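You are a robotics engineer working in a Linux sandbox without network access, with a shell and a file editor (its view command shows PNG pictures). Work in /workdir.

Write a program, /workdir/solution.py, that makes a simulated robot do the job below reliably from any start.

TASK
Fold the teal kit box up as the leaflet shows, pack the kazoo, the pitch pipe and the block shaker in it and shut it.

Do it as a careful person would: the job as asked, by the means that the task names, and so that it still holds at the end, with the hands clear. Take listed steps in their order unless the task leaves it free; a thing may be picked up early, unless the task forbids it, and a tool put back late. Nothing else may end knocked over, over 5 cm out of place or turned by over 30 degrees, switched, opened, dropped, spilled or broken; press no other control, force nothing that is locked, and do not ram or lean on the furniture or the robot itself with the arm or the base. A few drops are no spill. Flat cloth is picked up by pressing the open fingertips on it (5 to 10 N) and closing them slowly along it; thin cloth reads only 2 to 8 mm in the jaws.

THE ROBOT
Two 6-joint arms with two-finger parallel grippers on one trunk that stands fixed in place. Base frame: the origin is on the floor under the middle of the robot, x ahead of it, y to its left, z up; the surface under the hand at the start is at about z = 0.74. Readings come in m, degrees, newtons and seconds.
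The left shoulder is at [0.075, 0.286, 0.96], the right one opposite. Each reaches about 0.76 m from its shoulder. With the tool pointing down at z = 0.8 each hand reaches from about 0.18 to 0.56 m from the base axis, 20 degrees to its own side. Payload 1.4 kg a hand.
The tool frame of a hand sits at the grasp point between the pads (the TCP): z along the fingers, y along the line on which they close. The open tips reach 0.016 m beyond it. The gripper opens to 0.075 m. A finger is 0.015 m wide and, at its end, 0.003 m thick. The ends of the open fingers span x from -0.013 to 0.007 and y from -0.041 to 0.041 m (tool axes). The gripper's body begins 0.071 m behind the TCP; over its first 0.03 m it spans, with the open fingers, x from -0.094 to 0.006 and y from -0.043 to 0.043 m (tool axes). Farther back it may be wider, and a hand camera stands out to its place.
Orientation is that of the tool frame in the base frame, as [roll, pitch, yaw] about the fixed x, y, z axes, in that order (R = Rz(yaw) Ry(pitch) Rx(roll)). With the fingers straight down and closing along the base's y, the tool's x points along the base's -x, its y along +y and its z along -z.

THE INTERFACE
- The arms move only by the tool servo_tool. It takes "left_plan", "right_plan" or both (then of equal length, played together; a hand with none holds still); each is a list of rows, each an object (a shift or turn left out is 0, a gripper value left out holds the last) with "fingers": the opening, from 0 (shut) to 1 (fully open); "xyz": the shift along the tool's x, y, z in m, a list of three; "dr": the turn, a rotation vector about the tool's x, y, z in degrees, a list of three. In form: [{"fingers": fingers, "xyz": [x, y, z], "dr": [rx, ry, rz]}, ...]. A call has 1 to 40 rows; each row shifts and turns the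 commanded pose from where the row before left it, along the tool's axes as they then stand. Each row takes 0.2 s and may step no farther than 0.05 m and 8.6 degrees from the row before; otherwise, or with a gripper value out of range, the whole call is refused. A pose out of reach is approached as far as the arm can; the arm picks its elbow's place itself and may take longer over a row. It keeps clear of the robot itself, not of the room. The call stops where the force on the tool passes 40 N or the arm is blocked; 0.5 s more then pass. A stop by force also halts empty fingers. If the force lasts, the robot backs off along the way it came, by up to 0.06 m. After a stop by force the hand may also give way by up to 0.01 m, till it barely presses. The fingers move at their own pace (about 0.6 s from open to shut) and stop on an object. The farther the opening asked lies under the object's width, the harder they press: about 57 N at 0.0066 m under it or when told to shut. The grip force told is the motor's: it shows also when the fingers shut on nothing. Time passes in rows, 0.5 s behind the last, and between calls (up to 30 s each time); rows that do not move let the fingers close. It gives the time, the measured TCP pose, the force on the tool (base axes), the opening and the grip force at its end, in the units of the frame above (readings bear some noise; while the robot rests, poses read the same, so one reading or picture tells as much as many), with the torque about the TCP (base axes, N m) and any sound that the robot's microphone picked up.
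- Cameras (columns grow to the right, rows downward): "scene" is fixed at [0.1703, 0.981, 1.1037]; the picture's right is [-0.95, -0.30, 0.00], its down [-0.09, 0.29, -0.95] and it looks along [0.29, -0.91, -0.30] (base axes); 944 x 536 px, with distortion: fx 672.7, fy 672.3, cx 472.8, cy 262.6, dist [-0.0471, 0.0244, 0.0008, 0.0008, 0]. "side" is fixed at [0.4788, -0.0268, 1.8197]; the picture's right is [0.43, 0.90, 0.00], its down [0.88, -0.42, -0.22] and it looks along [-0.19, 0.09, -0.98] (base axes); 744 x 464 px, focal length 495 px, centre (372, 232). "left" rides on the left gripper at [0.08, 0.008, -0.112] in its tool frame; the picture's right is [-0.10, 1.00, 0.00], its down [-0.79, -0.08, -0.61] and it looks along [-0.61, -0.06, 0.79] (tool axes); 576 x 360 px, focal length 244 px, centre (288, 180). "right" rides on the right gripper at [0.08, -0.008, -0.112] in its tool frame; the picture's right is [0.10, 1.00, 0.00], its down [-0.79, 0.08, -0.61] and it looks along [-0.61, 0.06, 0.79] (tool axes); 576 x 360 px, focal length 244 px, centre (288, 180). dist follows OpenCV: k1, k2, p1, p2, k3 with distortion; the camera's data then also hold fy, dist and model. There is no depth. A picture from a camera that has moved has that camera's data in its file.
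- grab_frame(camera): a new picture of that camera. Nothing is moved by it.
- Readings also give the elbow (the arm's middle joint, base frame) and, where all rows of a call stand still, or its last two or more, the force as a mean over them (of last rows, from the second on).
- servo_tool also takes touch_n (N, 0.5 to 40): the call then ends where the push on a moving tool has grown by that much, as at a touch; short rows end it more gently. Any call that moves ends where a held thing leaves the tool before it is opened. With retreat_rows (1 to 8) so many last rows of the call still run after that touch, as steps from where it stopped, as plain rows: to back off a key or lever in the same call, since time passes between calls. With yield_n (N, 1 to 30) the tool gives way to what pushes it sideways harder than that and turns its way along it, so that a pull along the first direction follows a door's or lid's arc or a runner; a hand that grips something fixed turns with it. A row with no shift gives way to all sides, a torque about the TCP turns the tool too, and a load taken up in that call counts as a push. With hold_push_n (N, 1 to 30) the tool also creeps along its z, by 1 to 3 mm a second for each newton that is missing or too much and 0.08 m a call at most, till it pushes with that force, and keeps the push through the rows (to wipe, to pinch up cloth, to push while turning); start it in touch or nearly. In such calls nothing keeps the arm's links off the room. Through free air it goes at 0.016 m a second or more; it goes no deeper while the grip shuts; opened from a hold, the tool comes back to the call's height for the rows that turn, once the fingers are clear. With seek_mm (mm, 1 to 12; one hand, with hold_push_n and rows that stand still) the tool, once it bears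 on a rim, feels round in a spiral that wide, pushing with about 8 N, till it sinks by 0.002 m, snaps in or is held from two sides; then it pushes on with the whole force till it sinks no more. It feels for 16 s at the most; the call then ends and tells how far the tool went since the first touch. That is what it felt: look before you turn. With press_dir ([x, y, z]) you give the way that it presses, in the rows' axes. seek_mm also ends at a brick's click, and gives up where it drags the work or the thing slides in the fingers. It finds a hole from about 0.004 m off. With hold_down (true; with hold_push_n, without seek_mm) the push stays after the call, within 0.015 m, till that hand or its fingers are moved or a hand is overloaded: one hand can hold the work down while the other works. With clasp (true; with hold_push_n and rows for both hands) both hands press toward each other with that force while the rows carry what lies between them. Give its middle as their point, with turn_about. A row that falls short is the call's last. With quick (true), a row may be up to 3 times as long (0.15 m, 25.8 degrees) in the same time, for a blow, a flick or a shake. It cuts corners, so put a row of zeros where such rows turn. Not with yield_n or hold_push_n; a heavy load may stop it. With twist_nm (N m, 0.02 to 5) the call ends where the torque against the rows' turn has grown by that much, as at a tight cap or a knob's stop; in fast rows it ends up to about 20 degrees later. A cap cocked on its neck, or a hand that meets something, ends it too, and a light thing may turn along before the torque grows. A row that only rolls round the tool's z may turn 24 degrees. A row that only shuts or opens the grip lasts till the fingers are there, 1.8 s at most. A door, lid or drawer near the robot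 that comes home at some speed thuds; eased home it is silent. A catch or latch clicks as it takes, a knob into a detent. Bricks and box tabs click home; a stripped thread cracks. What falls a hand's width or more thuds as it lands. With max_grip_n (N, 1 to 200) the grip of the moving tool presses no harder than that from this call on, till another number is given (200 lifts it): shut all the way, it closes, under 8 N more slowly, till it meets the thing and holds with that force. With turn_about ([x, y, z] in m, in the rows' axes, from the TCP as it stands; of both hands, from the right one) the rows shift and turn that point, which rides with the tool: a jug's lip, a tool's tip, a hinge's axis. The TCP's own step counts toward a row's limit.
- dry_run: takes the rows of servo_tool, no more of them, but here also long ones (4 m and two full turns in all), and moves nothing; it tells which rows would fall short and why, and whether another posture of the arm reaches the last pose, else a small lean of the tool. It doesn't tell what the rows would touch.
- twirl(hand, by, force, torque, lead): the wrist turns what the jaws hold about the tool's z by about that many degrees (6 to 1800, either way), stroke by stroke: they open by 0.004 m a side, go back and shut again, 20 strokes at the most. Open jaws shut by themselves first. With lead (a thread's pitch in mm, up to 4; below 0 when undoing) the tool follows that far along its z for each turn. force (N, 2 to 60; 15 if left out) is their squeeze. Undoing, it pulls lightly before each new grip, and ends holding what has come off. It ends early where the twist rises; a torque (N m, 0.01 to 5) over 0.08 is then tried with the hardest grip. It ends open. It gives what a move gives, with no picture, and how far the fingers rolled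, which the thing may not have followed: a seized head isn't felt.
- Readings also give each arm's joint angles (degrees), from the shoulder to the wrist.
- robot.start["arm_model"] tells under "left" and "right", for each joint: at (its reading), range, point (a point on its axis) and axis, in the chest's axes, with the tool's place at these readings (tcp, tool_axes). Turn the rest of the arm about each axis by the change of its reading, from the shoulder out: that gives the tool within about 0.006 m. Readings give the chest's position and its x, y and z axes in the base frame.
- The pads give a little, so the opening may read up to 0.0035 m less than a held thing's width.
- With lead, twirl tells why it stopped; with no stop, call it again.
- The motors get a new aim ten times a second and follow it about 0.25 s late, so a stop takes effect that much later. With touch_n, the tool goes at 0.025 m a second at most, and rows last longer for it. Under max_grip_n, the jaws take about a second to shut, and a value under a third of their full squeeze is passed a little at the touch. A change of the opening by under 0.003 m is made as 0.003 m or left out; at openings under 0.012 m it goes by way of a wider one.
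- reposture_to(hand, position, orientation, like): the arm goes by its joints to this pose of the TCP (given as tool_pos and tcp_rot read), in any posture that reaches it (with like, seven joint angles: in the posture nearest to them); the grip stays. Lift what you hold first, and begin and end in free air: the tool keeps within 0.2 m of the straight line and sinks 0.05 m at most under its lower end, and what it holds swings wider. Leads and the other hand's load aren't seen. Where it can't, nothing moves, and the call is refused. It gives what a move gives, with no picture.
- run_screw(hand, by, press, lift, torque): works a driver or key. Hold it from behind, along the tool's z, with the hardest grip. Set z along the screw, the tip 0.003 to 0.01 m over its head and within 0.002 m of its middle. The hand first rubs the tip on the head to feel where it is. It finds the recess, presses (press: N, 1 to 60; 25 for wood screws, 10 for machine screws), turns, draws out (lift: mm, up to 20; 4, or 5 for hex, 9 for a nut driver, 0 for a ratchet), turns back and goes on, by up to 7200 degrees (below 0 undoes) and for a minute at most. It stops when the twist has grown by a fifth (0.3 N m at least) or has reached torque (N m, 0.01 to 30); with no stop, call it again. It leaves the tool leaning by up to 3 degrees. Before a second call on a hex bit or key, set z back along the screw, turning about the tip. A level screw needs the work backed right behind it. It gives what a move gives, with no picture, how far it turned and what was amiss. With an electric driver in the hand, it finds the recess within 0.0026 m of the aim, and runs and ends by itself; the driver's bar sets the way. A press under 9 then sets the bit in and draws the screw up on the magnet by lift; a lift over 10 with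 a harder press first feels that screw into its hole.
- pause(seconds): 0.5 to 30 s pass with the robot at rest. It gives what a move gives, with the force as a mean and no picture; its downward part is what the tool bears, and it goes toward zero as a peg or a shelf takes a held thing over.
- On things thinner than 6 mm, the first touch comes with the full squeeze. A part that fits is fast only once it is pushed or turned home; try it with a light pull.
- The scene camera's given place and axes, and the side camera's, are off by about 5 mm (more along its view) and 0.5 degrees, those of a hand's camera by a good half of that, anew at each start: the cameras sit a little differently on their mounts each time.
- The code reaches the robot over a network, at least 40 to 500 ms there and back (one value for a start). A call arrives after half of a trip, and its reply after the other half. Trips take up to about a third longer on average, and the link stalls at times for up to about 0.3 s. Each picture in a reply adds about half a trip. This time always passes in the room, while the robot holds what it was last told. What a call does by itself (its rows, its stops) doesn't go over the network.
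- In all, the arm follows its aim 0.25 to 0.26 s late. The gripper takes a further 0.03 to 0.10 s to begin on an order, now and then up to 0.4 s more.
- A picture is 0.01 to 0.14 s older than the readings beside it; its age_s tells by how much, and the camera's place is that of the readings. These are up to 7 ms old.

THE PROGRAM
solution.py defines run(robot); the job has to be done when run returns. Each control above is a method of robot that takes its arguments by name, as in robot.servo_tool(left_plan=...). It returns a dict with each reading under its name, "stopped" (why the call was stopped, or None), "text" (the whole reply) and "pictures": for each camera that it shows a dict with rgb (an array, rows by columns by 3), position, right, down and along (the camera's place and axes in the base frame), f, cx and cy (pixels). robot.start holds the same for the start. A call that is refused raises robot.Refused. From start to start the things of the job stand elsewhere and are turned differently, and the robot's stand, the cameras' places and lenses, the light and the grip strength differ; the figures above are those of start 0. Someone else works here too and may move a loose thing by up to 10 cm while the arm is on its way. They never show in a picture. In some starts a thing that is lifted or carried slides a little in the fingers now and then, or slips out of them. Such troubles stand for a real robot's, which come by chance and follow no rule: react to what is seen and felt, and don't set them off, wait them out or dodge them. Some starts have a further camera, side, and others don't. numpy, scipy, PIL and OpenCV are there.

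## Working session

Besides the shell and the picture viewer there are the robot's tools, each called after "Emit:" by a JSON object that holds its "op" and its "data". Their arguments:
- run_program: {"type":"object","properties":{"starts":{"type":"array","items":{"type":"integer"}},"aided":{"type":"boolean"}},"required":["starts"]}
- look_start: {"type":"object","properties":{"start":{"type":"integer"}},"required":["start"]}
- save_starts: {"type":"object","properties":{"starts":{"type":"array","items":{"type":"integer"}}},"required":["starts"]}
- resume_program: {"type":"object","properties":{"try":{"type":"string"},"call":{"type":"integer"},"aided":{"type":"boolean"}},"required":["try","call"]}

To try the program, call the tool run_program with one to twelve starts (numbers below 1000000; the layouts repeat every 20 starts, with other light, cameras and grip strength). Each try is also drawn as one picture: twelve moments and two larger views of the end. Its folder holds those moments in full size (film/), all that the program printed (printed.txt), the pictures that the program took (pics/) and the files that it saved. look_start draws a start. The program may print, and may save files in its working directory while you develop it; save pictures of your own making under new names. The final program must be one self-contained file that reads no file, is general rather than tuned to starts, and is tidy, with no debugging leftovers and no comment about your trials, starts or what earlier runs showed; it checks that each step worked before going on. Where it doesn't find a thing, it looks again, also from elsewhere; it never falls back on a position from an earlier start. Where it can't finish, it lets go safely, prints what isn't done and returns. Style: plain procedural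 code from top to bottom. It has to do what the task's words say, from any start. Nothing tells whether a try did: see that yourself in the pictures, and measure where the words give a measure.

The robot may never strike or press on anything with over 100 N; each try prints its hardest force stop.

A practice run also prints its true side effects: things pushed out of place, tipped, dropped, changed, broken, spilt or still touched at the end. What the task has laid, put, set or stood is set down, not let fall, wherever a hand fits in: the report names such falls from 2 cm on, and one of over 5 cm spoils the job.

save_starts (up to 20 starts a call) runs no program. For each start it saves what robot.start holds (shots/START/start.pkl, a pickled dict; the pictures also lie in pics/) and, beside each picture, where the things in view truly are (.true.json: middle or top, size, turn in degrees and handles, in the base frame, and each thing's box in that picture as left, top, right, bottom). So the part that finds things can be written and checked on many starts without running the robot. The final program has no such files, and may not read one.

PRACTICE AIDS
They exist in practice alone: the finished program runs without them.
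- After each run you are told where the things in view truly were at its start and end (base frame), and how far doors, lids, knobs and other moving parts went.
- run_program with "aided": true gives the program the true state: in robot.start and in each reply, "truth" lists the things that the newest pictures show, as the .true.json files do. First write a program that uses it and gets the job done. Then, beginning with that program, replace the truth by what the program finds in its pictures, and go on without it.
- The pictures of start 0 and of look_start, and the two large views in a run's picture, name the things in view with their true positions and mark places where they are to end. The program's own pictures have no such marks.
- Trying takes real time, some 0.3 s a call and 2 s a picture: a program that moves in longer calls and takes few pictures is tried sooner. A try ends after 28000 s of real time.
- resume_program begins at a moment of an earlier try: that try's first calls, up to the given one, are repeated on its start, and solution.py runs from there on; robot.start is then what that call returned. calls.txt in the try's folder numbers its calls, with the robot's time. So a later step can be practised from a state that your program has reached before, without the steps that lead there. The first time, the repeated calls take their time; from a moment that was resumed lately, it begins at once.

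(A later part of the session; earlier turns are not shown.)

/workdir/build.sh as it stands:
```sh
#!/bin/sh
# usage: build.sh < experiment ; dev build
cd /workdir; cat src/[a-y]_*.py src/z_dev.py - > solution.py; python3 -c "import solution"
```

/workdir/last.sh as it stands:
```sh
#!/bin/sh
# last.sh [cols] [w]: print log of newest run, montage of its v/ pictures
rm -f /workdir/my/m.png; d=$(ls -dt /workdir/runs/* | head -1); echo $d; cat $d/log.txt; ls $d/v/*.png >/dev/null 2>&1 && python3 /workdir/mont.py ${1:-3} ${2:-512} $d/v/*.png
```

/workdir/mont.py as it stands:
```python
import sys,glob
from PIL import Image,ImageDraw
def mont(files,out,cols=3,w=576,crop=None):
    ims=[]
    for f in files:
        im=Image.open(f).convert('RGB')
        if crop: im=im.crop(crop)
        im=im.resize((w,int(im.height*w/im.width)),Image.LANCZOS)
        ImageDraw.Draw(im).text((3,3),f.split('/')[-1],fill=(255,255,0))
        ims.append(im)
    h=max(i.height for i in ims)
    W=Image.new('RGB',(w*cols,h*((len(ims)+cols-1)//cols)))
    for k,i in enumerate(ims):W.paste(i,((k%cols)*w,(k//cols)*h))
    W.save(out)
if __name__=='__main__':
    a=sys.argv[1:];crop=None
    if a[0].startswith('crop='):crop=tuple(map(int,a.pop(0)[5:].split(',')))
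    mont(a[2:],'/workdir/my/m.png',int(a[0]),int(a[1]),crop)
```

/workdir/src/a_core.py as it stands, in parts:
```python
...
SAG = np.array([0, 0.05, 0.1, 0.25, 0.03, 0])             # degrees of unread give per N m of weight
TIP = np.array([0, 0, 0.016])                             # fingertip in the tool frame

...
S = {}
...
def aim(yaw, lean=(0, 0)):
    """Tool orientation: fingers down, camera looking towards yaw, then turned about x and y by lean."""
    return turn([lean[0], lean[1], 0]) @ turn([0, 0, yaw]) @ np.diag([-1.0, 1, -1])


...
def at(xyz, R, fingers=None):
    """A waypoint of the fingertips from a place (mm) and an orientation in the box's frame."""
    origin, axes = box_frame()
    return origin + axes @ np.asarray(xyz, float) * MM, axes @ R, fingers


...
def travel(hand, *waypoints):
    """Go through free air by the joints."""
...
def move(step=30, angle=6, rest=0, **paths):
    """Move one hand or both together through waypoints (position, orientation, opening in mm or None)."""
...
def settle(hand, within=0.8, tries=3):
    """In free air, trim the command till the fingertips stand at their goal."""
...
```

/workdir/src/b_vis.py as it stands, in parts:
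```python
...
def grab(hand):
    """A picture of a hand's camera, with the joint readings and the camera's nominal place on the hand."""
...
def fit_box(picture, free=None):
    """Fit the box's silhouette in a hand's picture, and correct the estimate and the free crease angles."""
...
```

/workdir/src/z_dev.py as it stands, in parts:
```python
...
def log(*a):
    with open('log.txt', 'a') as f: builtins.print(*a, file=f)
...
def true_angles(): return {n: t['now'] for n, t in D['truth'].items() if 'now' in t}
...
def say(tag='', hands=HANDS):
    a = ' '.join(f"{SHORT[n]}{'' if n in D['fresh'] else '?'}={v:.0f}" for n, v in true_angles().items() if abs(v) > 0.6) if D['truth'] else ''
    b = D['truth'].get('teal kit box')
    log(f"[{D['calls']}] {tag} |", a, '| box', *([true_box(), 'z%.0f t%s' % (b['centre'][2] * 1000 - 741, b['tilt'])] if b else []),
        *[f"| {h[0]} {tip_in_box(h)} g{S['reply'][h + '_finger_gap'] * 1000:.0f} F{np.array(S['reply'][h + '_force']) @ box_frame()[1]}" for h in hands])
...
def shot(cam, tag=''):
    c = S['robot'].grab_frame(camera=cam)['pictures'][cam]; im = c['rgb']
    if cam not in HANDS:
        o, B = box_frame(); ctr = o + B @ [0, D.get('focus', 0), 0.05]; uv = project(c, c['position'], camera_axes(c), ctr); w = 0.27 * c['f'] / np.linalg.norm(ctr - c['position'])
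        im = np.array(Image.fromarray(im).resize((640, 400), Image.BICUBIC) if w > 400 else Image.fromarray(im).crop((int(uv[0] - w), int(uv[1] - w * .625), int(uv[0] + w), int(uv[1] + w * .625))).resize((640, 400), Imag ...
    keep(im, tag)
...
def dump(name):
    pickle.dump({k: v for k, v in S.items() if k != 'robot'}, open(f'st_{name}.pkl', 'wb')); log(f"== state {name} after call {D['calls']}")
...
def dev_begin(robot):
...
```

Emit:
{"op": "run_program", "data": {"starts": [13], "aided": true}}

```text
start 13: the program ran to its end; ended at 49 s after 27 calls; force stops 0; side effects: wb box is still touched; picture: runs/009_start13/film.png
truly, at the start (base frame, m): teal kit box middle [0.365, 0.103, 0.741], turned -3.0 degrees; kazoo middle [0.323, -0.196, 0.753], turned 91.0 degrees; teal kit box inside top [0.365, 0.104, 0.743], turned -3.0 degrees; pitch pipe middle [0.555, -0.205, 0.749], turned 166.0 degrees; block shaker middle [0.412, -0.341, 0.755], turned -123.0 degrees; teal kit box left side middle [0.261, 0.108, 0.741], turned to 0.0 degrees (shut 90.0, open 0.0); teal kit box front wall middle [0.359, -0.007, 0.741], turned to -0.0 degrees (shut 90.0, open 0.0); teal kit box left front ear middle [0.255, -0.003, 0.741], turned to -0.0 degrees (shut 90.0, open 0.0); teal kit box wall top middle [0.357, -0.032, 0.741], turned to -0.0 degrees (shut 90.0, open 0.0); teal kit box inner wall middle [0.356, -0.058, 0.741], turned to 0.0 degrees (shut 90.0, open 0.0); teal kit box back wall middle [0.371, 0.212, 0.741], turned to -0.0 degrees (shut 90.0, open 0.0); teal kit box right side middle [0.469, 0.097, 0.741], turned to 0.0 degrees (shut 90.0, open 0.0); teal kit box left back ear middle [0.267, 0.217, 0.741], turned to 0.0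 degrees (shut 90.0, open 0.0); teal kit box right front ear middle [0.462, -0.015, 0.741], turned to -0.0 degrees (shut 90.0, open 0.0); teal kit box right back ear middle [0.475, 0.205, 0.741], turned to 0.0 degrees (shut 90.0, open 0.0); leaflet middle [0.61, 0.089, 0.873], turned -91.0 degrees
truly, at the end (base frame, m): teal kit box middle [0.365, 0.103, 0.741], turned -3.0 degrees; kazoo middle [0.323, -0.196, 0.753], turned 91.0 degrees; teal kit box inside top [0.365, 0.105, 0.743], turned -3.0 degrees; pitch pipe middle [0.555, -0.205, 0.749], turned 166.0 degrees; block shaker middle [0.412, -0.341, 0.755], turned -123.0 degrees; teal kit box left side middle [0.261, 0.109, 0.742], turned to 1.2 degrees (shut 90.0, open 0.0); teal kit box right side middle [0.469, 0.097, 0.742], turned to 0.0 degrees (shut 90.0, open 0.0); teal kit box right front ear middle [0.463, -0.015, 0.742], turned to 0.0 degrees (shut 90.0, open 0.0); teal kit box front wall middle [0.359, -0.006, 0.742], turned to 0.0 degrees (shut 90.0, open 0.0); teal kit box left back ear middle [0.268, 0.217, 0.742], turned to 0.0 degrees (shut 90.0, open 0.0); teal kit box wall top middle [0.357, -0.032, 0.742], turned to -0.0 degrees (shut 90.0, open 0.0); teal kit box inner wall middle [0.356, -0.057, 0.742], turned to -0.0 degrees (shut 90.0, open 0.0); teal kit box left front ear middle [0.255, -0.003, 0.742], turned to 0.0 degrees (shut 90.0, open 0.0); teal kit box back wall middle [0.371, 0.212, 0.741], turned to 0.0 degrees (shut 90.0, open 0.0); teal kit box right back ear middle [0.475, 0.205, 0.742], turned to 0.0 degrees (shut 90.0, open 0.0); teal kit box left lid wing middle [0.283, 0.324, 0.742], turned to 0.0 degrees (shut 90.0, open 0.0)
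truly, parts that move: teal kit box left side turns from 90 (shut) to 0 (open) degrees: 0 at the start, 0 to 1.2 on the way, 1.2 at the end; teal kit box front wall turns from 90 (shut) to 0 (open) degrees: -0 at the start, -0 to -0 on the way, 0 at the end; teal kit box left front ear turns from 90 (shut) to 0 (open) degrees: -0 at the start, -0 to -0 on the way, 0 at the end; teal kit box wall top turns from 90 (shut) to 0 (open) degrees: -0 at the start, -0 to -0 on the way, -0 at the end; teal kit box inner wall turns from 90 (shut) to 0 (open) degrees: 0 at the start, 0 to 0 on the way, -0 at the end; teal kit box back wall turns from 90 (shut) to 0 (open) degrees: -0 at the start, -0 to -0 on the way, 0 at the end; teal kit box right side turns from 90 (shut) to 0 (open) degrees: 0 at the start, 0 to 0 on the way, 0 at the end; teal kit box left back ear turns from 90 (shut) to 0 (open) degrees: 0 at the start, 0 to 0 on the way, 0 at the end
```

```bash
cd /workdir; ./last.sh 3 576
```

```text
/workdir/runs/009_start13
[2] cal |  | box [365. 103.  -3.] z0 t0 | l [-85.2 278.9 201. ] g0 F[3.  0.7 1. ] | r [ -31.5 -480.1  200.6] g0 F[3.1 1.3 0.8]
[3] r above |  | box [365. 103.  -3.] z0 t0 | l [-85.2 278.8 201. ] g0 F[3.6 1.  0.3] | r [ 54.9 -50.2  20.3] g0 F[ 0.2 -0.2  1.1]
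[3] settled |  | box [365. 103.  -3.] z0 t0 | l [-85.2 278.8 201. ] g0 F[3.6 1.  0.3] | r [ 54.9 -50.2  20.3] g0 F[ 0.2 -0.2  1.1]
[4] r z-15 |  | box [365. 103.  -3.] z0 t0 | r [ 53.7 -49.7   3.8] g0 F[-0.2 -1.8  8.6]
[5] l above |  | box [365. 103.  -3.] z0 t0 | l [-138.5   23.     9.8] g0 F[-0.3  0.1  2.3]
[8] settled |  | box [365. 103.  -3.] z0 t0 | l [-135.8   18.7   10.5] g0 F[ 1.3 -0.3 -1.7]
[11] l z3 |  | box [365. 103.  -3.] z0 t0 | l [-137.6   20.6    2.5] g0 F[-0.2  0.3  4. ]
[12] l z0 |  | box [365. 103.  -3.] z0 t0 | l [-137.4   20.7    2.4] g0 F[0.5 0.5 5. ]
[13] l z-2 |  | box [365. 103.  -3.] z0 t0 | l [-137.4   20.6    2.4] g0 F[-0.3  0.3  6.6]
[14] l x-131 |  | box [365. 103.  -3.] z0 t0 | l [-135.4   21.9    2.3] g0 F[-2.3 -0.1  3.7]
[15] l x-128 |  | box [365. 103.  -3.] z0 t0 | l [-135.1   22.     2.3] g0 F[-4.9 -0.3  4.5]
[16] l x-125 |  | box [365. 103.  -3.] z0 t0 | l [-135.2   21.9    2.6] g0 F[-4.6 -0.   6.1]
[17] l x-122 |  | box [365. 103.  -3.] z0 t0 | l [-135.1   21.8    2.6] g0 F[-4.6  0.3  4.9]
[19] l a5 |  | box [365. 103.  -3.] z0 t0 | l [-126.5   22.7    3. ] g0 F[-2.   0.4 -1.4]
[20] l a10 | nS=1 | box [365. 103.  -3.] z0 t0 | l [-126.1   22.8    5.2] g0 F[-1.   0.3 -2.3]
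[21] l a15 | nS=1 | box [365. 103.  -3.] z0 t0 | l [-122.    19.9    9.7] g0 F[-0.5 -2.6 -2.1]
[22] l a20 | nS=1 | box [365. 103.  -3.] z0 t0 | l [-119.1   18.3   12.6] g0 F[-0.5 -1.6 -1.9]
[23] l a30 | nS=1 | box [365. 103.  -3.] z0 t0 | l [-115.6   18.3   18.8] g0 F[-1.2  0.6 -1.1]
[24] l a45 | nS=1 | box [365. 103.  -3.] z0 t0 | l [-109.3   18.9   27.2] g0 F[-2.6  1.1 -1. ]
[27] released | nS=1 | box [365. 103.  -3.] z0 t0 | l [-142.1   21.7    5. ] g0 F[0.2 0.3 1.6] | r [ 54.2 -49.3   3.9] g0 F[ 0.7 -0.9  9.2]
```

View /workdir/my/m.png

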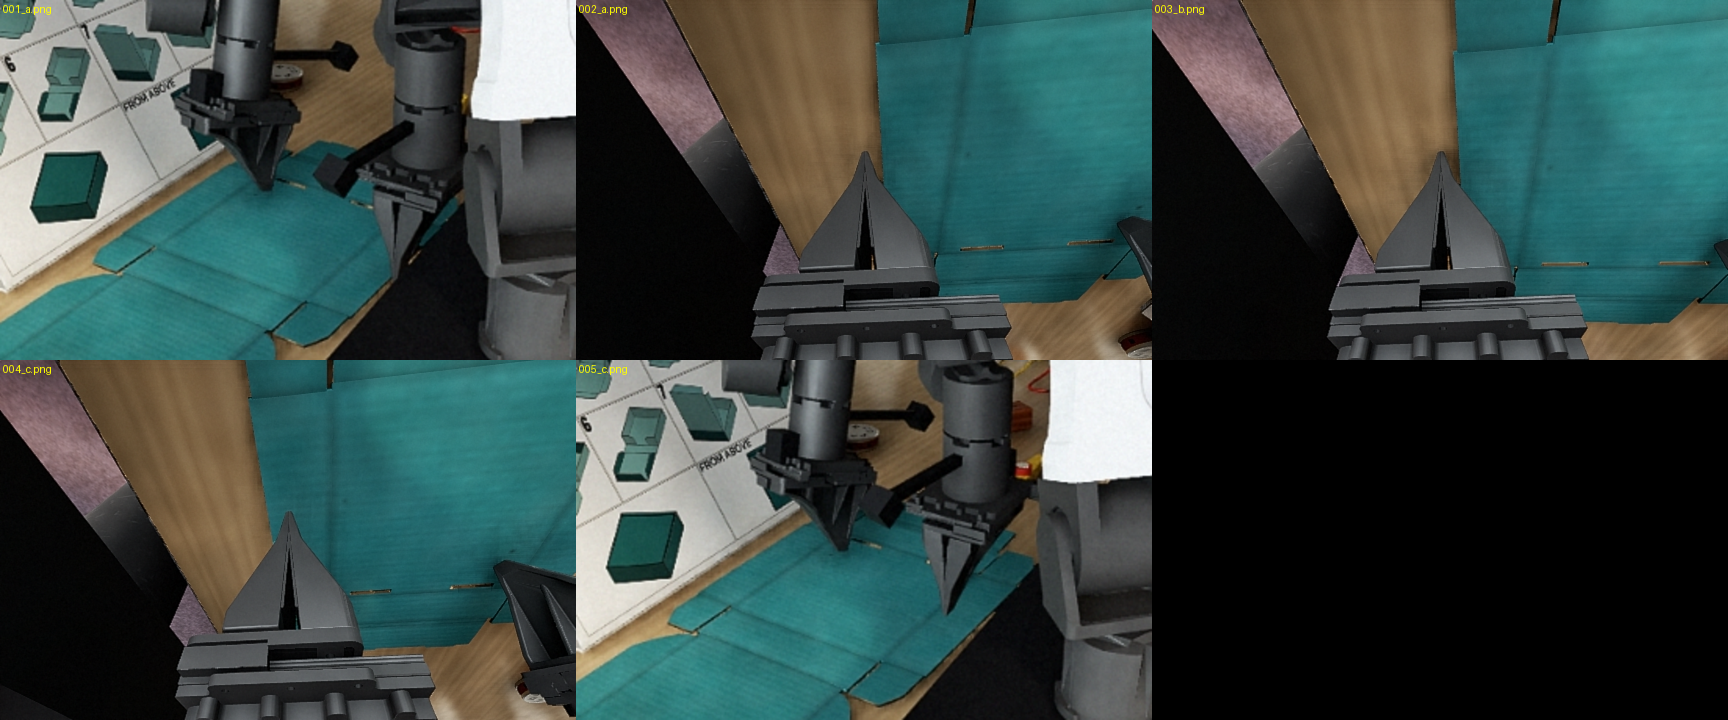

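```bash
cd /workdir; sed -i 's/^TIP = np.array(\[0, 0, 0.016\])/TIP = np.array([0, 0, 0.018])/' src/a_core.py; cat > exp.py <<'E'
def finger(xyz, R, gap, toward):
    # waypoint that puts the pad tip of the finger lying toward 'toward' at xyz
    y = R[:, 1] * np.sign(R[:, 1] @ toward)
    return at(np.array(xyz, float) - y * gap / 2, R, gap)
def exp(robot):
    dev_begin(robot)
    Rr = aim(70, (15, 0))
    travel('right', at((60, -55, 100), Rr, 0), at((60, -55, 20), Rr, 0)); move(right=[at((60, -55, -25), Rr)], step=8)
    out = np.array([-1., 0, 0]); gap = 40
    R = aim(-90, (0, -15))
    travel('left', finger((-129, 30, 60), R, gap, out), finger((-129, 30, 12), R, gap, out)); fit_box(grab('left')); log(S['fit'][2:])
    move(left=[finger((-129, 30, 8), R, gap, out)]); settle('left'); say('settled', ['left'])
    move(left=[finger((-129, 30, -1), R, gap, out)], step=2); say('down', ['left']); shot('left', 'down')
    move(left=[finger((-112, 30, 0), R, gap, out)], step=3); say('push', ['left']); shot('left', 'push')
    for z in (2, 4, 7, 12, 20):
        move(left=[finger((-112, 30, z), R, gap, out)], step=1); say(f'z{z}', ['left'])
    shot('left', 'c'); shot('scene', 'c')
    move(left=[finger((-135, 30, 4), R, gap, out)], step=10); say('released', ['left'])
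    dump('a')
    R = aim(-90)
    if true_angles()['near side'] < 8: return
    move(left=[finger((-135, 30, 4), R, gap, out), finger((-135, 30, 60), R, gap, out), at((-140, 30, 60), R, 0), at((-140, 30, 3), R, 0)], step=10)
    for x, z in ((-110, 3), (-100, 8), (-93, 18), (-85, 25), (-75, 25), (-65, 25), (-55, 22)):
        move(left=[at((-115, 30, 3), R), at((x, 30, z), R)], step=5); say(f'in {x}', ['left'])
        move(left=[at((-125, 30, 4), R)], step=10); say(f'   out', [])
    robot.pause(seconds=20); S['robot'].pause(seconds=1); say('later', []); shot('left', 'e'); shot('scene', 'e')
E
./build.sh < exp.py
```

```text
(no output)
```

Emit:
{"op": "run_program", "data": {"starts": [13], "aided": true}}

```text
start 13: the program ran to its end; ended at 45 s after 21 calls; force stops 0; side effects: wb box is still touched; picture: runs/010_start13/film.png
truly, at the start (base frame, m): teal kit box middle [0.365, 0.103, 0.741], turned -3.0 degrees; kazoo middle [0.323, -0.196, 0.753], turned 91.0 degrees; teal kit box inside top [0.365, 0.104, 0.743], turned -3.0 degrees; pitch pipe middle [0.555, -0.205, 0.749], turned 166.0 degrees; block shaker middle [0.412, -0.341, 0.755], turned -123.0 degrees; teal kit box left side middle [0.261, 0.108, 0.741], turned to 0.0 degrees (shut 90.0, open 0.0); teal kit box front wall middle [0.359, -0.007, 0.741], turned to -0.0 degrees (shut 90.0, open 0.0); teal kit box left front ear middle [0.255, -0.003, 0.741], turned to -0.0 degrees (shut 90.0, open 0.0); teal kit box wall top middle [0.357, -0.032, 0.741], turned to -0.0 degrees (shut 90.0, open 0.0); teal kit box inner wall middle [0.356, -0.058, 0.741], turned to 0.0 degrees (shut 90.0, open 0.0); teal kit box back wall middle [0.371, 0.212, 0.741],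 turned to -0.0 degrees (shut 90.0, open 0.0); teal kit box right side middle [0.469, 0.097, 0.741], turned to 0.0 degrees (shut 90.0, open 0.0); teal kit box left back ear middle [0.267, 0.217, 0.741], turned to 0.0 degrees (shut 90.0, open 0.0); teal kit box right front ear middle [0.462, -0.015, 0.741], turned to -0.0 degrees (shut 90.0, open 0.0); teal kit box right back ear middle [0.475, 0.205, 0.741], turned to 0.0 degrees (shut 90.0, open 0.0); leaflet middle [0.61, 0.089, 0.873], turned -91.0 degrees
truly, at the end (base frame, m): teal kit box middle [0.366, 0.103, 0.741], turned -4.0 degrees; kazoo middle [0.323, -0.196, 0.753], turned 91.0 degrees; teal kit box inside top [0.366, 0.105, 0.743], turned -4.0 degrees; pitch pipe middle [0.555, -0.205, 0.749], turned 166.0 degrees; block shaker middle [0.412, -0.341, 0.755], turned -123.0 degrees; teal kit box left side middle [0.262, 0.11, 0.742], turned to 0.5 degrees (shut 90.0, open 0.0); teal kit box right front ear middle [0.462, -0.015, 0.742], turned to 0.0 degrees (shut 90.0, open 0.0); teal kit box right side middle [0.47, 0.097, 0.741], turned to 0.0 degrees (shut 90.0, open 0.0); teal kit box front wall middle [0.359, -0.006, 0.742], turned to 0.0 degrees (shut 90.0, open 0.0); teal kit box left back ear middle [0.269, 0.218, 0.742], turned to 0.0 degrees (shut 90.0, open 0.0); teal kit box wall top middle [0.357, -0.031, 0.742], turned to -0.0 degrees (shut 90.0, open 0.0); teal kit box inner wall middle [0.355, -0.057, 0.742], turned to -0.0 degrees (shut 90.0, open 0.0); teal kit box back wall middle [0.373, 0.213, 0.741], turned to 0.0 degrees (shut 90.0, open 0.0); teal kit box left front ear middle [0.255, -0.001, 0.742], turned to 0.0 degrees (shut 90.0, open 0.0); teal kit box right back ear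 middle [0.476, 0.205, 0.742], turned to 0.0 degrees (shut 90.0, open 0.0); teal kit box left lid wing middle [0.285, 0.325, 0.742], turned to 0.0 degrees (shut 90.0, open 0.0)
truly, parts that move: teal kit box left side turns from 90 (shut) to 0 (open) degrees: 0 at the start, 0 to 0.5 on the way, 0.5 at the end; teal kit box front wall turns from 90 (shut) to 0 (open) degrees: -0 at the start, -0 to -0 on the way, 0 at the end; teal kit box left front ear turns from 90 (shut) to 0 (open) degrees: -0 at the start, -0 to -0 on the way, 0 at the end; teal kit box wall top turns from 90 (shut) to 0 (open) degrees: -0 at the start, -0 to -0 on the way, -0 at the end; teal kit box inner wall turns from 90 (shut) to 0 (open) degrees: 0 at the start, 0 to 0 on the way, -0 at the end; teal kit box back wall turns from 90 (shut) to 0 (open) degrees: -0 at the start, -0 to -0 on the way, 0 at the end; teal kit box right side turns from 90 (shut) to 0 (open) degrees: 0 at the start, 0 to 0 on the way, 0 at the end; teal kit box left back ear turns from 90 (shut) to 0 (open) degrees: 0 at the start, 0 to 0 on the way, 0 at the end
```

```bash
cd /workdir; ./last.sh 3 576
```

```text
/workdir/runs/010_start13
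(78, 106, array([-0.1,  0.9, -0.3,  0.3,  0.2,  0. ]))
[9] settled |  | box [365. 103.  -3.] z0 t0 | l [-109.9   29.8   12.5] g40 F[-0.1  0.8 -2.2]
[10] down |  | box [365. 103.  -3.] z0 t0 | l [-110.2   29.7    6.2] g40 F[-1.1  0.   5.8]
[12] push |  | box [365. 103.  -3.] z0 t0 | l [-108.2   30.7    4.5] g40 F[-7.5  0.6  8.4]
[14] z2 |  | box [365. 103.  -3.] z1 t0 | l [-103.9   30.7    5.7] g40 F[-2.3 -1.1 -1. ]
[15] z4 |  | box [365. 103.  -4.] z0 t0 | l [-103.4   31.7    6.1] g40 F[-1.9 -0.4 -2.1]
[16] z7 |  | box [366. 103.  -4.] z0 t0 | l [-98.7  31.2  10.5] g40 F[-1.6 -0.7 -1.8]
[17] z12 |  | box [366. 103.  -4.] z0 t0 | l [-93.1  26.7  16.5] g40 F[-0.1  0.5 -1.4]
[18] z20 |  | box [366. 103.  -4.] z0 t0 | l [-93.2  27.   25.2] g40 F[-0.7  0.2 -1.6]
[21] released |  | box [366. 103.  -4.] z0 t0 | l [-117.2   32.8    7.6] g40 F[0.2 1.3 0.9]
== state a after call 21
```

View /workdir/my/m.png

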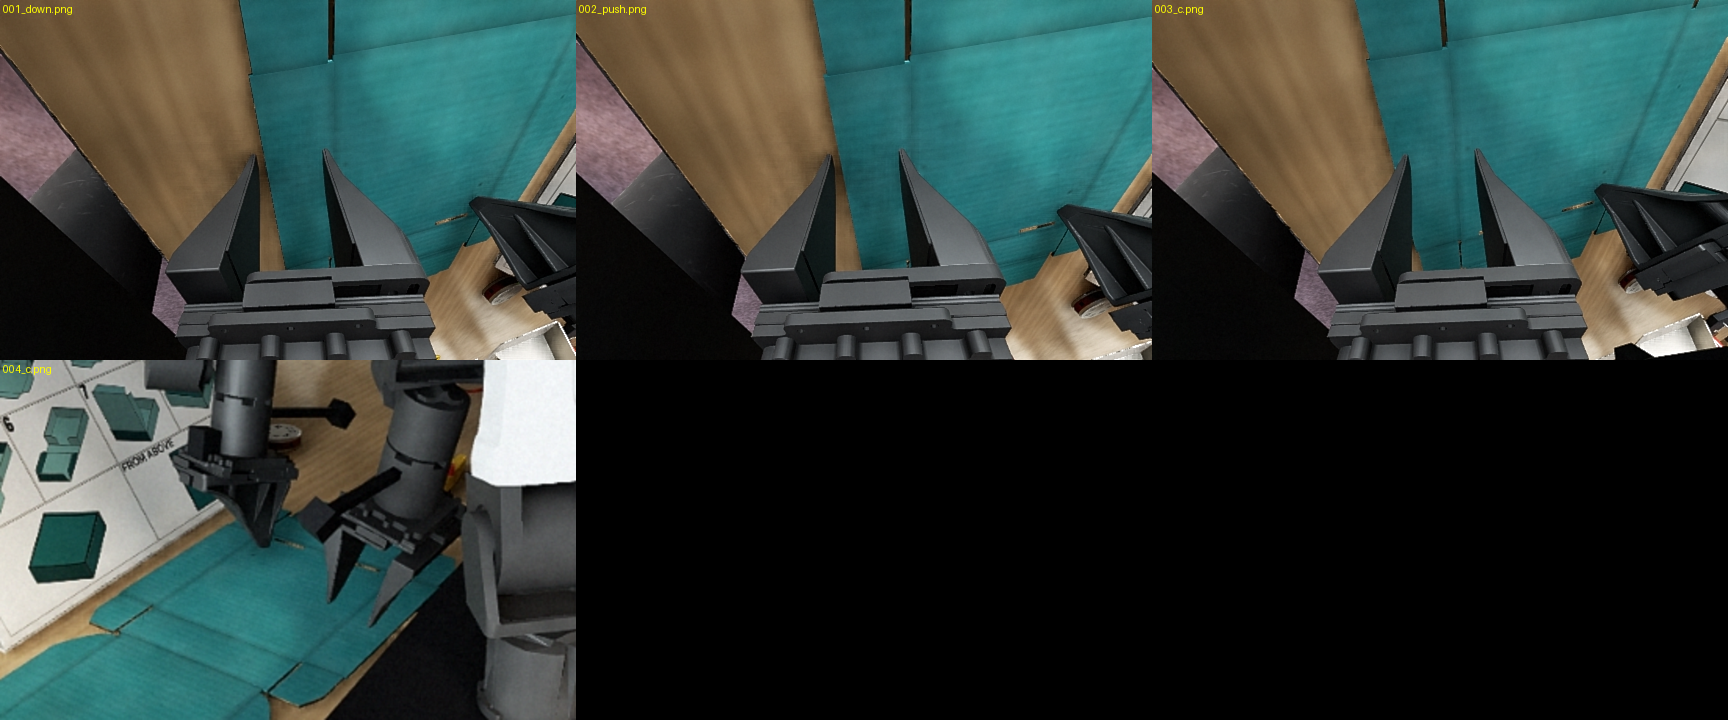

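```bash
cd /workdir && ls && cat src/a_core.py
```

```text
build.sh
cal1.py
cal2.py
dev0.py
exp.py
hand1.py
kin0.py
lag.py
last.sh
mont.py
my
off.py
pics
reach.py
rect.py
runs
shots
solution.py
src
start0
tab.py
tab2.py
tab3.py
tips.py
vis0.py
import numpy as np
import cv2
from scipy.ndimage import map_coordinates
from scipy.spatial.transform import Rotation

HANDS = ('left', 'right')
MM = 0.001
TABLE_Z = 0.74
JOINTS = [0, 1, 3, 4, 5, 6]                               # the six real joints among the seven readings
FRICTION_LAG = np.array([0.28, 0.7, 0.55, 0.3, 0.4, 0.5])  # degrees by which a moving joint trails its aim
SAG = np.array([0, 0.05, 0.1, 0.25, 0.03, 0])             # degrees of unread give per N m of weight
TIP = np.array([0, 0, 0.018])                             # fingertip in the tool frame

# What the program knows. est holds, per hand, six joint offsets (degrees) and the camera's
# shift (mm) and turn (degrees) on its mount, and then the box's x, y (mm) and yaw (degrees).
S = {}
CAL = {'left': slice(0, 12), 'right': slice(12, 24)}
BOX = slice(24, 27)


class Failed(Exception):
    """A step could not be done."""


# ---------------------------------------------------------------- geometry

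def turn(v):
    """Rotation matrix of a rotation vector given in degrees."""
    return cv2.Rodrigues(np.radians(np.asarray(v, float)))[0]


def turn_of(R):
    """Rotation vector, in degrees, of a rotation matrix."""
    return Rotation.from_matrix(R).as_rotvec(degrees=True)


def unit(v):
    v = np.asarray(v, float)
    return v / np.linalg.norm(v)


def aim(yaw, lean=(0, 0)):
    """Tool orientation: fingers down, camera looking towards yaw, then turned about x and y by lean."""
    return turn([lean[0], lean[1], 0]) @ turn([0, 0, yaw]) @ np.diag([-1.0, 1, -1])


def box_frame(est=None):
    """Origin (middle of the box's floor, on the table) and axes of the box; its +y points to the lid."""
    x, y, yaw = (S['est'] if est is None else est)[BOX]
    return np.array([x * MM, y * MM, TABLE_Z]), turn([0, 0, yaw])


def at(xyz, R, fingers=None):
    """A waypoint of the fingertips from a place (mm) and an orientation in the box's frame."""
    origin, axes = box_frame()
    return origin + axes @ np.asarray(xyz, float) * MM, axes @ R, fingers


# ---------------------------------------------------------------- arms

def load_arm(start, hand):
    model = start['arm_model'][hand]
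    chest, axes = np.array(start['chest position']), np.array(start['chest axes']).T
    return {'at': np.array(model['at'])[JOINTS], 'range': np.array(model['range'])[JOINTS],
            'point': np.array(model['point'])[JOINTS] @ axes.T + chest,
            'axis': np.array([axes @ unit(model['axis'][j]) for j in JOINTS]),
            'tcp': axes @ model['tcp'] + chest,
            'R': Rotation.from_matrix(axes @ np.array(model['tool_axes']).T).as_matrix()}


def forward(hand, q):
    """TCP position and orientation, and the joints' points and axes, at the joint angles q."""
    arm = S['arm'][hand]
    R, t, points, axes = np.eye(3), np.zeros(3), [], []
    for point, axis, angle in zip(arm['point'], arm['axis'], q - arm['at']):
        points.append(R @ point + t)
        axes.append(R @ axis)
        Q = turn(axis * angle)
        t, R = R @ (point - Q @ point) + t, R @ Q
    return R @ arm['tcp'] + t, R @ arm['R'], np.array(points), np.array(axes)


def inverse(hand, p, R, q, limits=None):
    """Joint angles near q for a TCP pose, and by how much (m) they miss it."""
    limits = S['arm'][hand]['range'] + [-2, 2] if limits is None else limits
    q = np.array(q, float)
    for _ in range(40):
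        here, axes_here, points, axes = forward(hand, q)
        miss = np.r_[p - here, 0.1 * np.radians(turn_of(R @ axes_here.T))]
        if np.linalg.norm(miss) < 2e-5:
            break
        J = np.r_[np.cross(axes, here - points).T, 0.1 * axes.T]
        step = np.degrees(np.linalg.solve(J.T @ J + 1e-5 * np.eye(6), J.T @ miss))
        q = np.clip(q + step * min(1, 15 / (abs(step).max() + 1e-9)), limits[:, 0], limits[:, 1])
    return q, np.linalg.norm(miss)


def offsets(hand, q, est=None):
    """True joint angles less the read ones: a fixed part and the give under the arm's weight."""
    p, R, points, axes = forward(hand, q)
    weights = [((points[1] + points[2]) / 2, 13, 2), ((points[2] + points[3]) / 2, 10, 3),
               (points[4], 5, 4), (p + R @ [-0.044, 0, -0.12], 10, 6)]
    torque = np.zeros(6)
    for where, newtons, joints in weights:
        arms = where - points[:joints]
        torque[:joints] += newtons * (arms[:, 0] * axes[:joints, 1] - arms[:, 1] * axes[:joints, 0])
    return (S['est'] if est is None else est)[CAL[hand]][:6] + SAG * torque


def read_pose(hand):
    reply = S['reply']
    return (np.array(reply[hand + '_tool_pos']),
            Rotation.from_euler('xyz', reply[hand + '_tcp_rot'], degrees=True).as_matrix())


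def read_joints(hand):
    return inverse(hand, *read_pose(hand), np.array(S['reply'][hand + '_joint angles'])[JOINTS])[0]


def tip_pose(hand):
    """Where the fingertips truly are, in the base frame."""
    q = read_joints(hand)
    p, R = forward(hand, q + offsets(hand, q))[:2]
    return p + R @ TIP, R


def tip_in_box(hand):
    origin, axes = box_frame()
    return (tip_pose(hand)[0] - origin) @ axes / MM


def joints_for(hand, p, R, q):
    """The joint readings at which the fingertips truly have this pose."""
    shift = offsets(hand, q)
    true, miss = inverse(hand, p - R @ TIP, R, q + shift, S['arm'][hand]['range'] + shift[:, None] + [1.5, -1.5])
    return true - offsets(hand, true), miss


def take_up(hand):
    """Start counting the hand's commands from where it stands."""
    q = read_joints(hand)
    S['hand'][hand] = {'command': read_pose(hand), 'goal': tip_pose(hand), 'q': q,
                       'lead': np.zeros(6), 'trim': np.zeros(6)}


def begin(robot):
    S.update(robot=robot, reply=robot.start, hand={}, est=np.zeros(27), angles={},
             arm={hand: load_arm(robot.start, hand) for hand in HANDS})
    spread = [1.0, 1.5, 1.8, 2.2, 2.2, 3.5, 3, 3, 3, 0.3, 0.3, 0.3]
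    S['cov'] = np.diag(np.square(spread + spread + [30, 30, 8.0]))
    for hand in HANDS:
        take_up(hand)


def row_to(hand, q, fingers):
    """The row that takes the hand's command to the joint angles q."""
    state = S['hand'][hand]
    p0, R0 = state['command']
    p, R = forward(hand, q)[:2]
    row = {'xyz': (R0.T @ (p - p0)).tolist(), 'dr': turn_of(R0.T @ R).tolist()}
    if fingers is not None:
        row['fingers'] = float(np.clip(fingers / 75, 0, 1))
    state['command'] = p, R
    return row


def step_to(hand, q, fingers):
    """The row to the joint angles q, with each joint aimed ahead by what friction holds it back."""
    state = S['hand'][hand]
    state['lead'] = np.clip(state['lead'] + (q - state['q']) / 0.2, -1, 1)
    p, R = forward(hand, q + offsets(hand, q))[:2]
    state['q'], state['goal'] = q, (p + R @ TIP, R)
    return row_to(hand, q + FRICTION_LAG * state['lead'] + state['trim'], fingers)


def solve(hand, poses):
    """Joint angles and openings along these fingertip poses."""
    q, path = S['hand'][hand]['q'], []
    for p, R, fingers in poses:
        q, miss = joints_for(hand, p, R, q)
        if miss > 0.004:
            raise Failed(f'the {hand} hand cannot reach {p.round(3).tolist()}')
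        path.append((q, fingers))
    return path


def play(paths):
    """Send joint paths of equal length, 40 rows to a call."""
    for first in range(0, len(next(iter(paths.values()))), 40):
        send({hand: [step_to(hand, *row) for row in path[first:first + 40]] for hand, path in paths.items()})


def travel(hand, *waypoints):
    """Go through free air by the joints."""
    q0, path = S['hand'][hand]['q'], []
    for q, fingers in solve(hand, waypoints):
        n = int(np.ceil(max(np.linalg.norm((q - q0) * [1.2, 1.2, 1, 0, 0, 0]) / 3.5, abs(q - q0).sum() / 8, abs(q - q0).max() / 5.5, 0.1)))
        path += [(q0 + (q - q0) * i / n, fingers) for i in range(1, n + 1)]
        q0 = q
    play({hand: path})


def move(step=30, angle=6, rest=0, **paths):
    """Move one hand or both together through waypoints (position, orientation, opening in mm or None)."""
    legs = max(len(path) for path in paths.values())
    last = {hand: S['hand'][hand]['goal'] for hand in paths}
    poses = {hand: [] for hand in paths}
    for k in range(legs):
        ends = {hand: path[min(k, len(path) - 1)] for hand, path in paths.items()}
        turns = {hand: turn_of(last[hand][1].T @ ends[hand][1]) for hand in paths}
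        n = int(np.ceil(max(max(np.linalg.norm(ends[hand][0] - last[hand][0]) / MM / step,
                                np.linalg.norm(turns[hand]) / angle, 0.1) for hand in paths)))
        for hand, (p, R, fingers) in ends.items():
            p0, R0 = last[hand]
            poses[hand] += [(p0 + (p - p0) * i / n, R0 @ turn(turns[hand] * i / n), fingers) for i in range(1, n + 1)]
            last[hand] = p, R
    play({hand: solve(hand, poses[hand] + poses[hand][-1:] * rest) for hand in paths})


def send(rows):
    S['reply'] = reply = S['robot'].servo_tool(**{hand + '_plan': plan for hand, plan in rows.items()})
    if reply['stopped'] or 'out of reach' in reply['text']:
        for hand in rows:
            take_up(hand)
        raise Failed(f"a move was cut short: {reply['stopped'] or [l for l in reply['text'].splitlines() if 'reach' in l]}")


def settle(hand, within=0.8, tries=3):
    """In free air, trim the command till the fingertips stand at their goal."""
    state = S['hand'][hand]
    extra = np.zeros(6)
    for _ in range(tries):
        if np.linalg.norm(tip_pose(hand)[0] - state['goal'][0]) < within * MM:
            break
        error = state['q'] - read_joints(hand)
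        off = abs(error) > 0.06
        back = off & (state['lead'] * error < 0.5 * abs(error))
        extra = np.where(back, 0, extra + np.where(off, error, 0))
        state['lead'] = np.where(off, np.sign(error), state['lead'])
        send({hand: [row_to(hand, state['q'] + FRICTION_LAG * state['lead'] + state['trim'] + extra, None)]})
```

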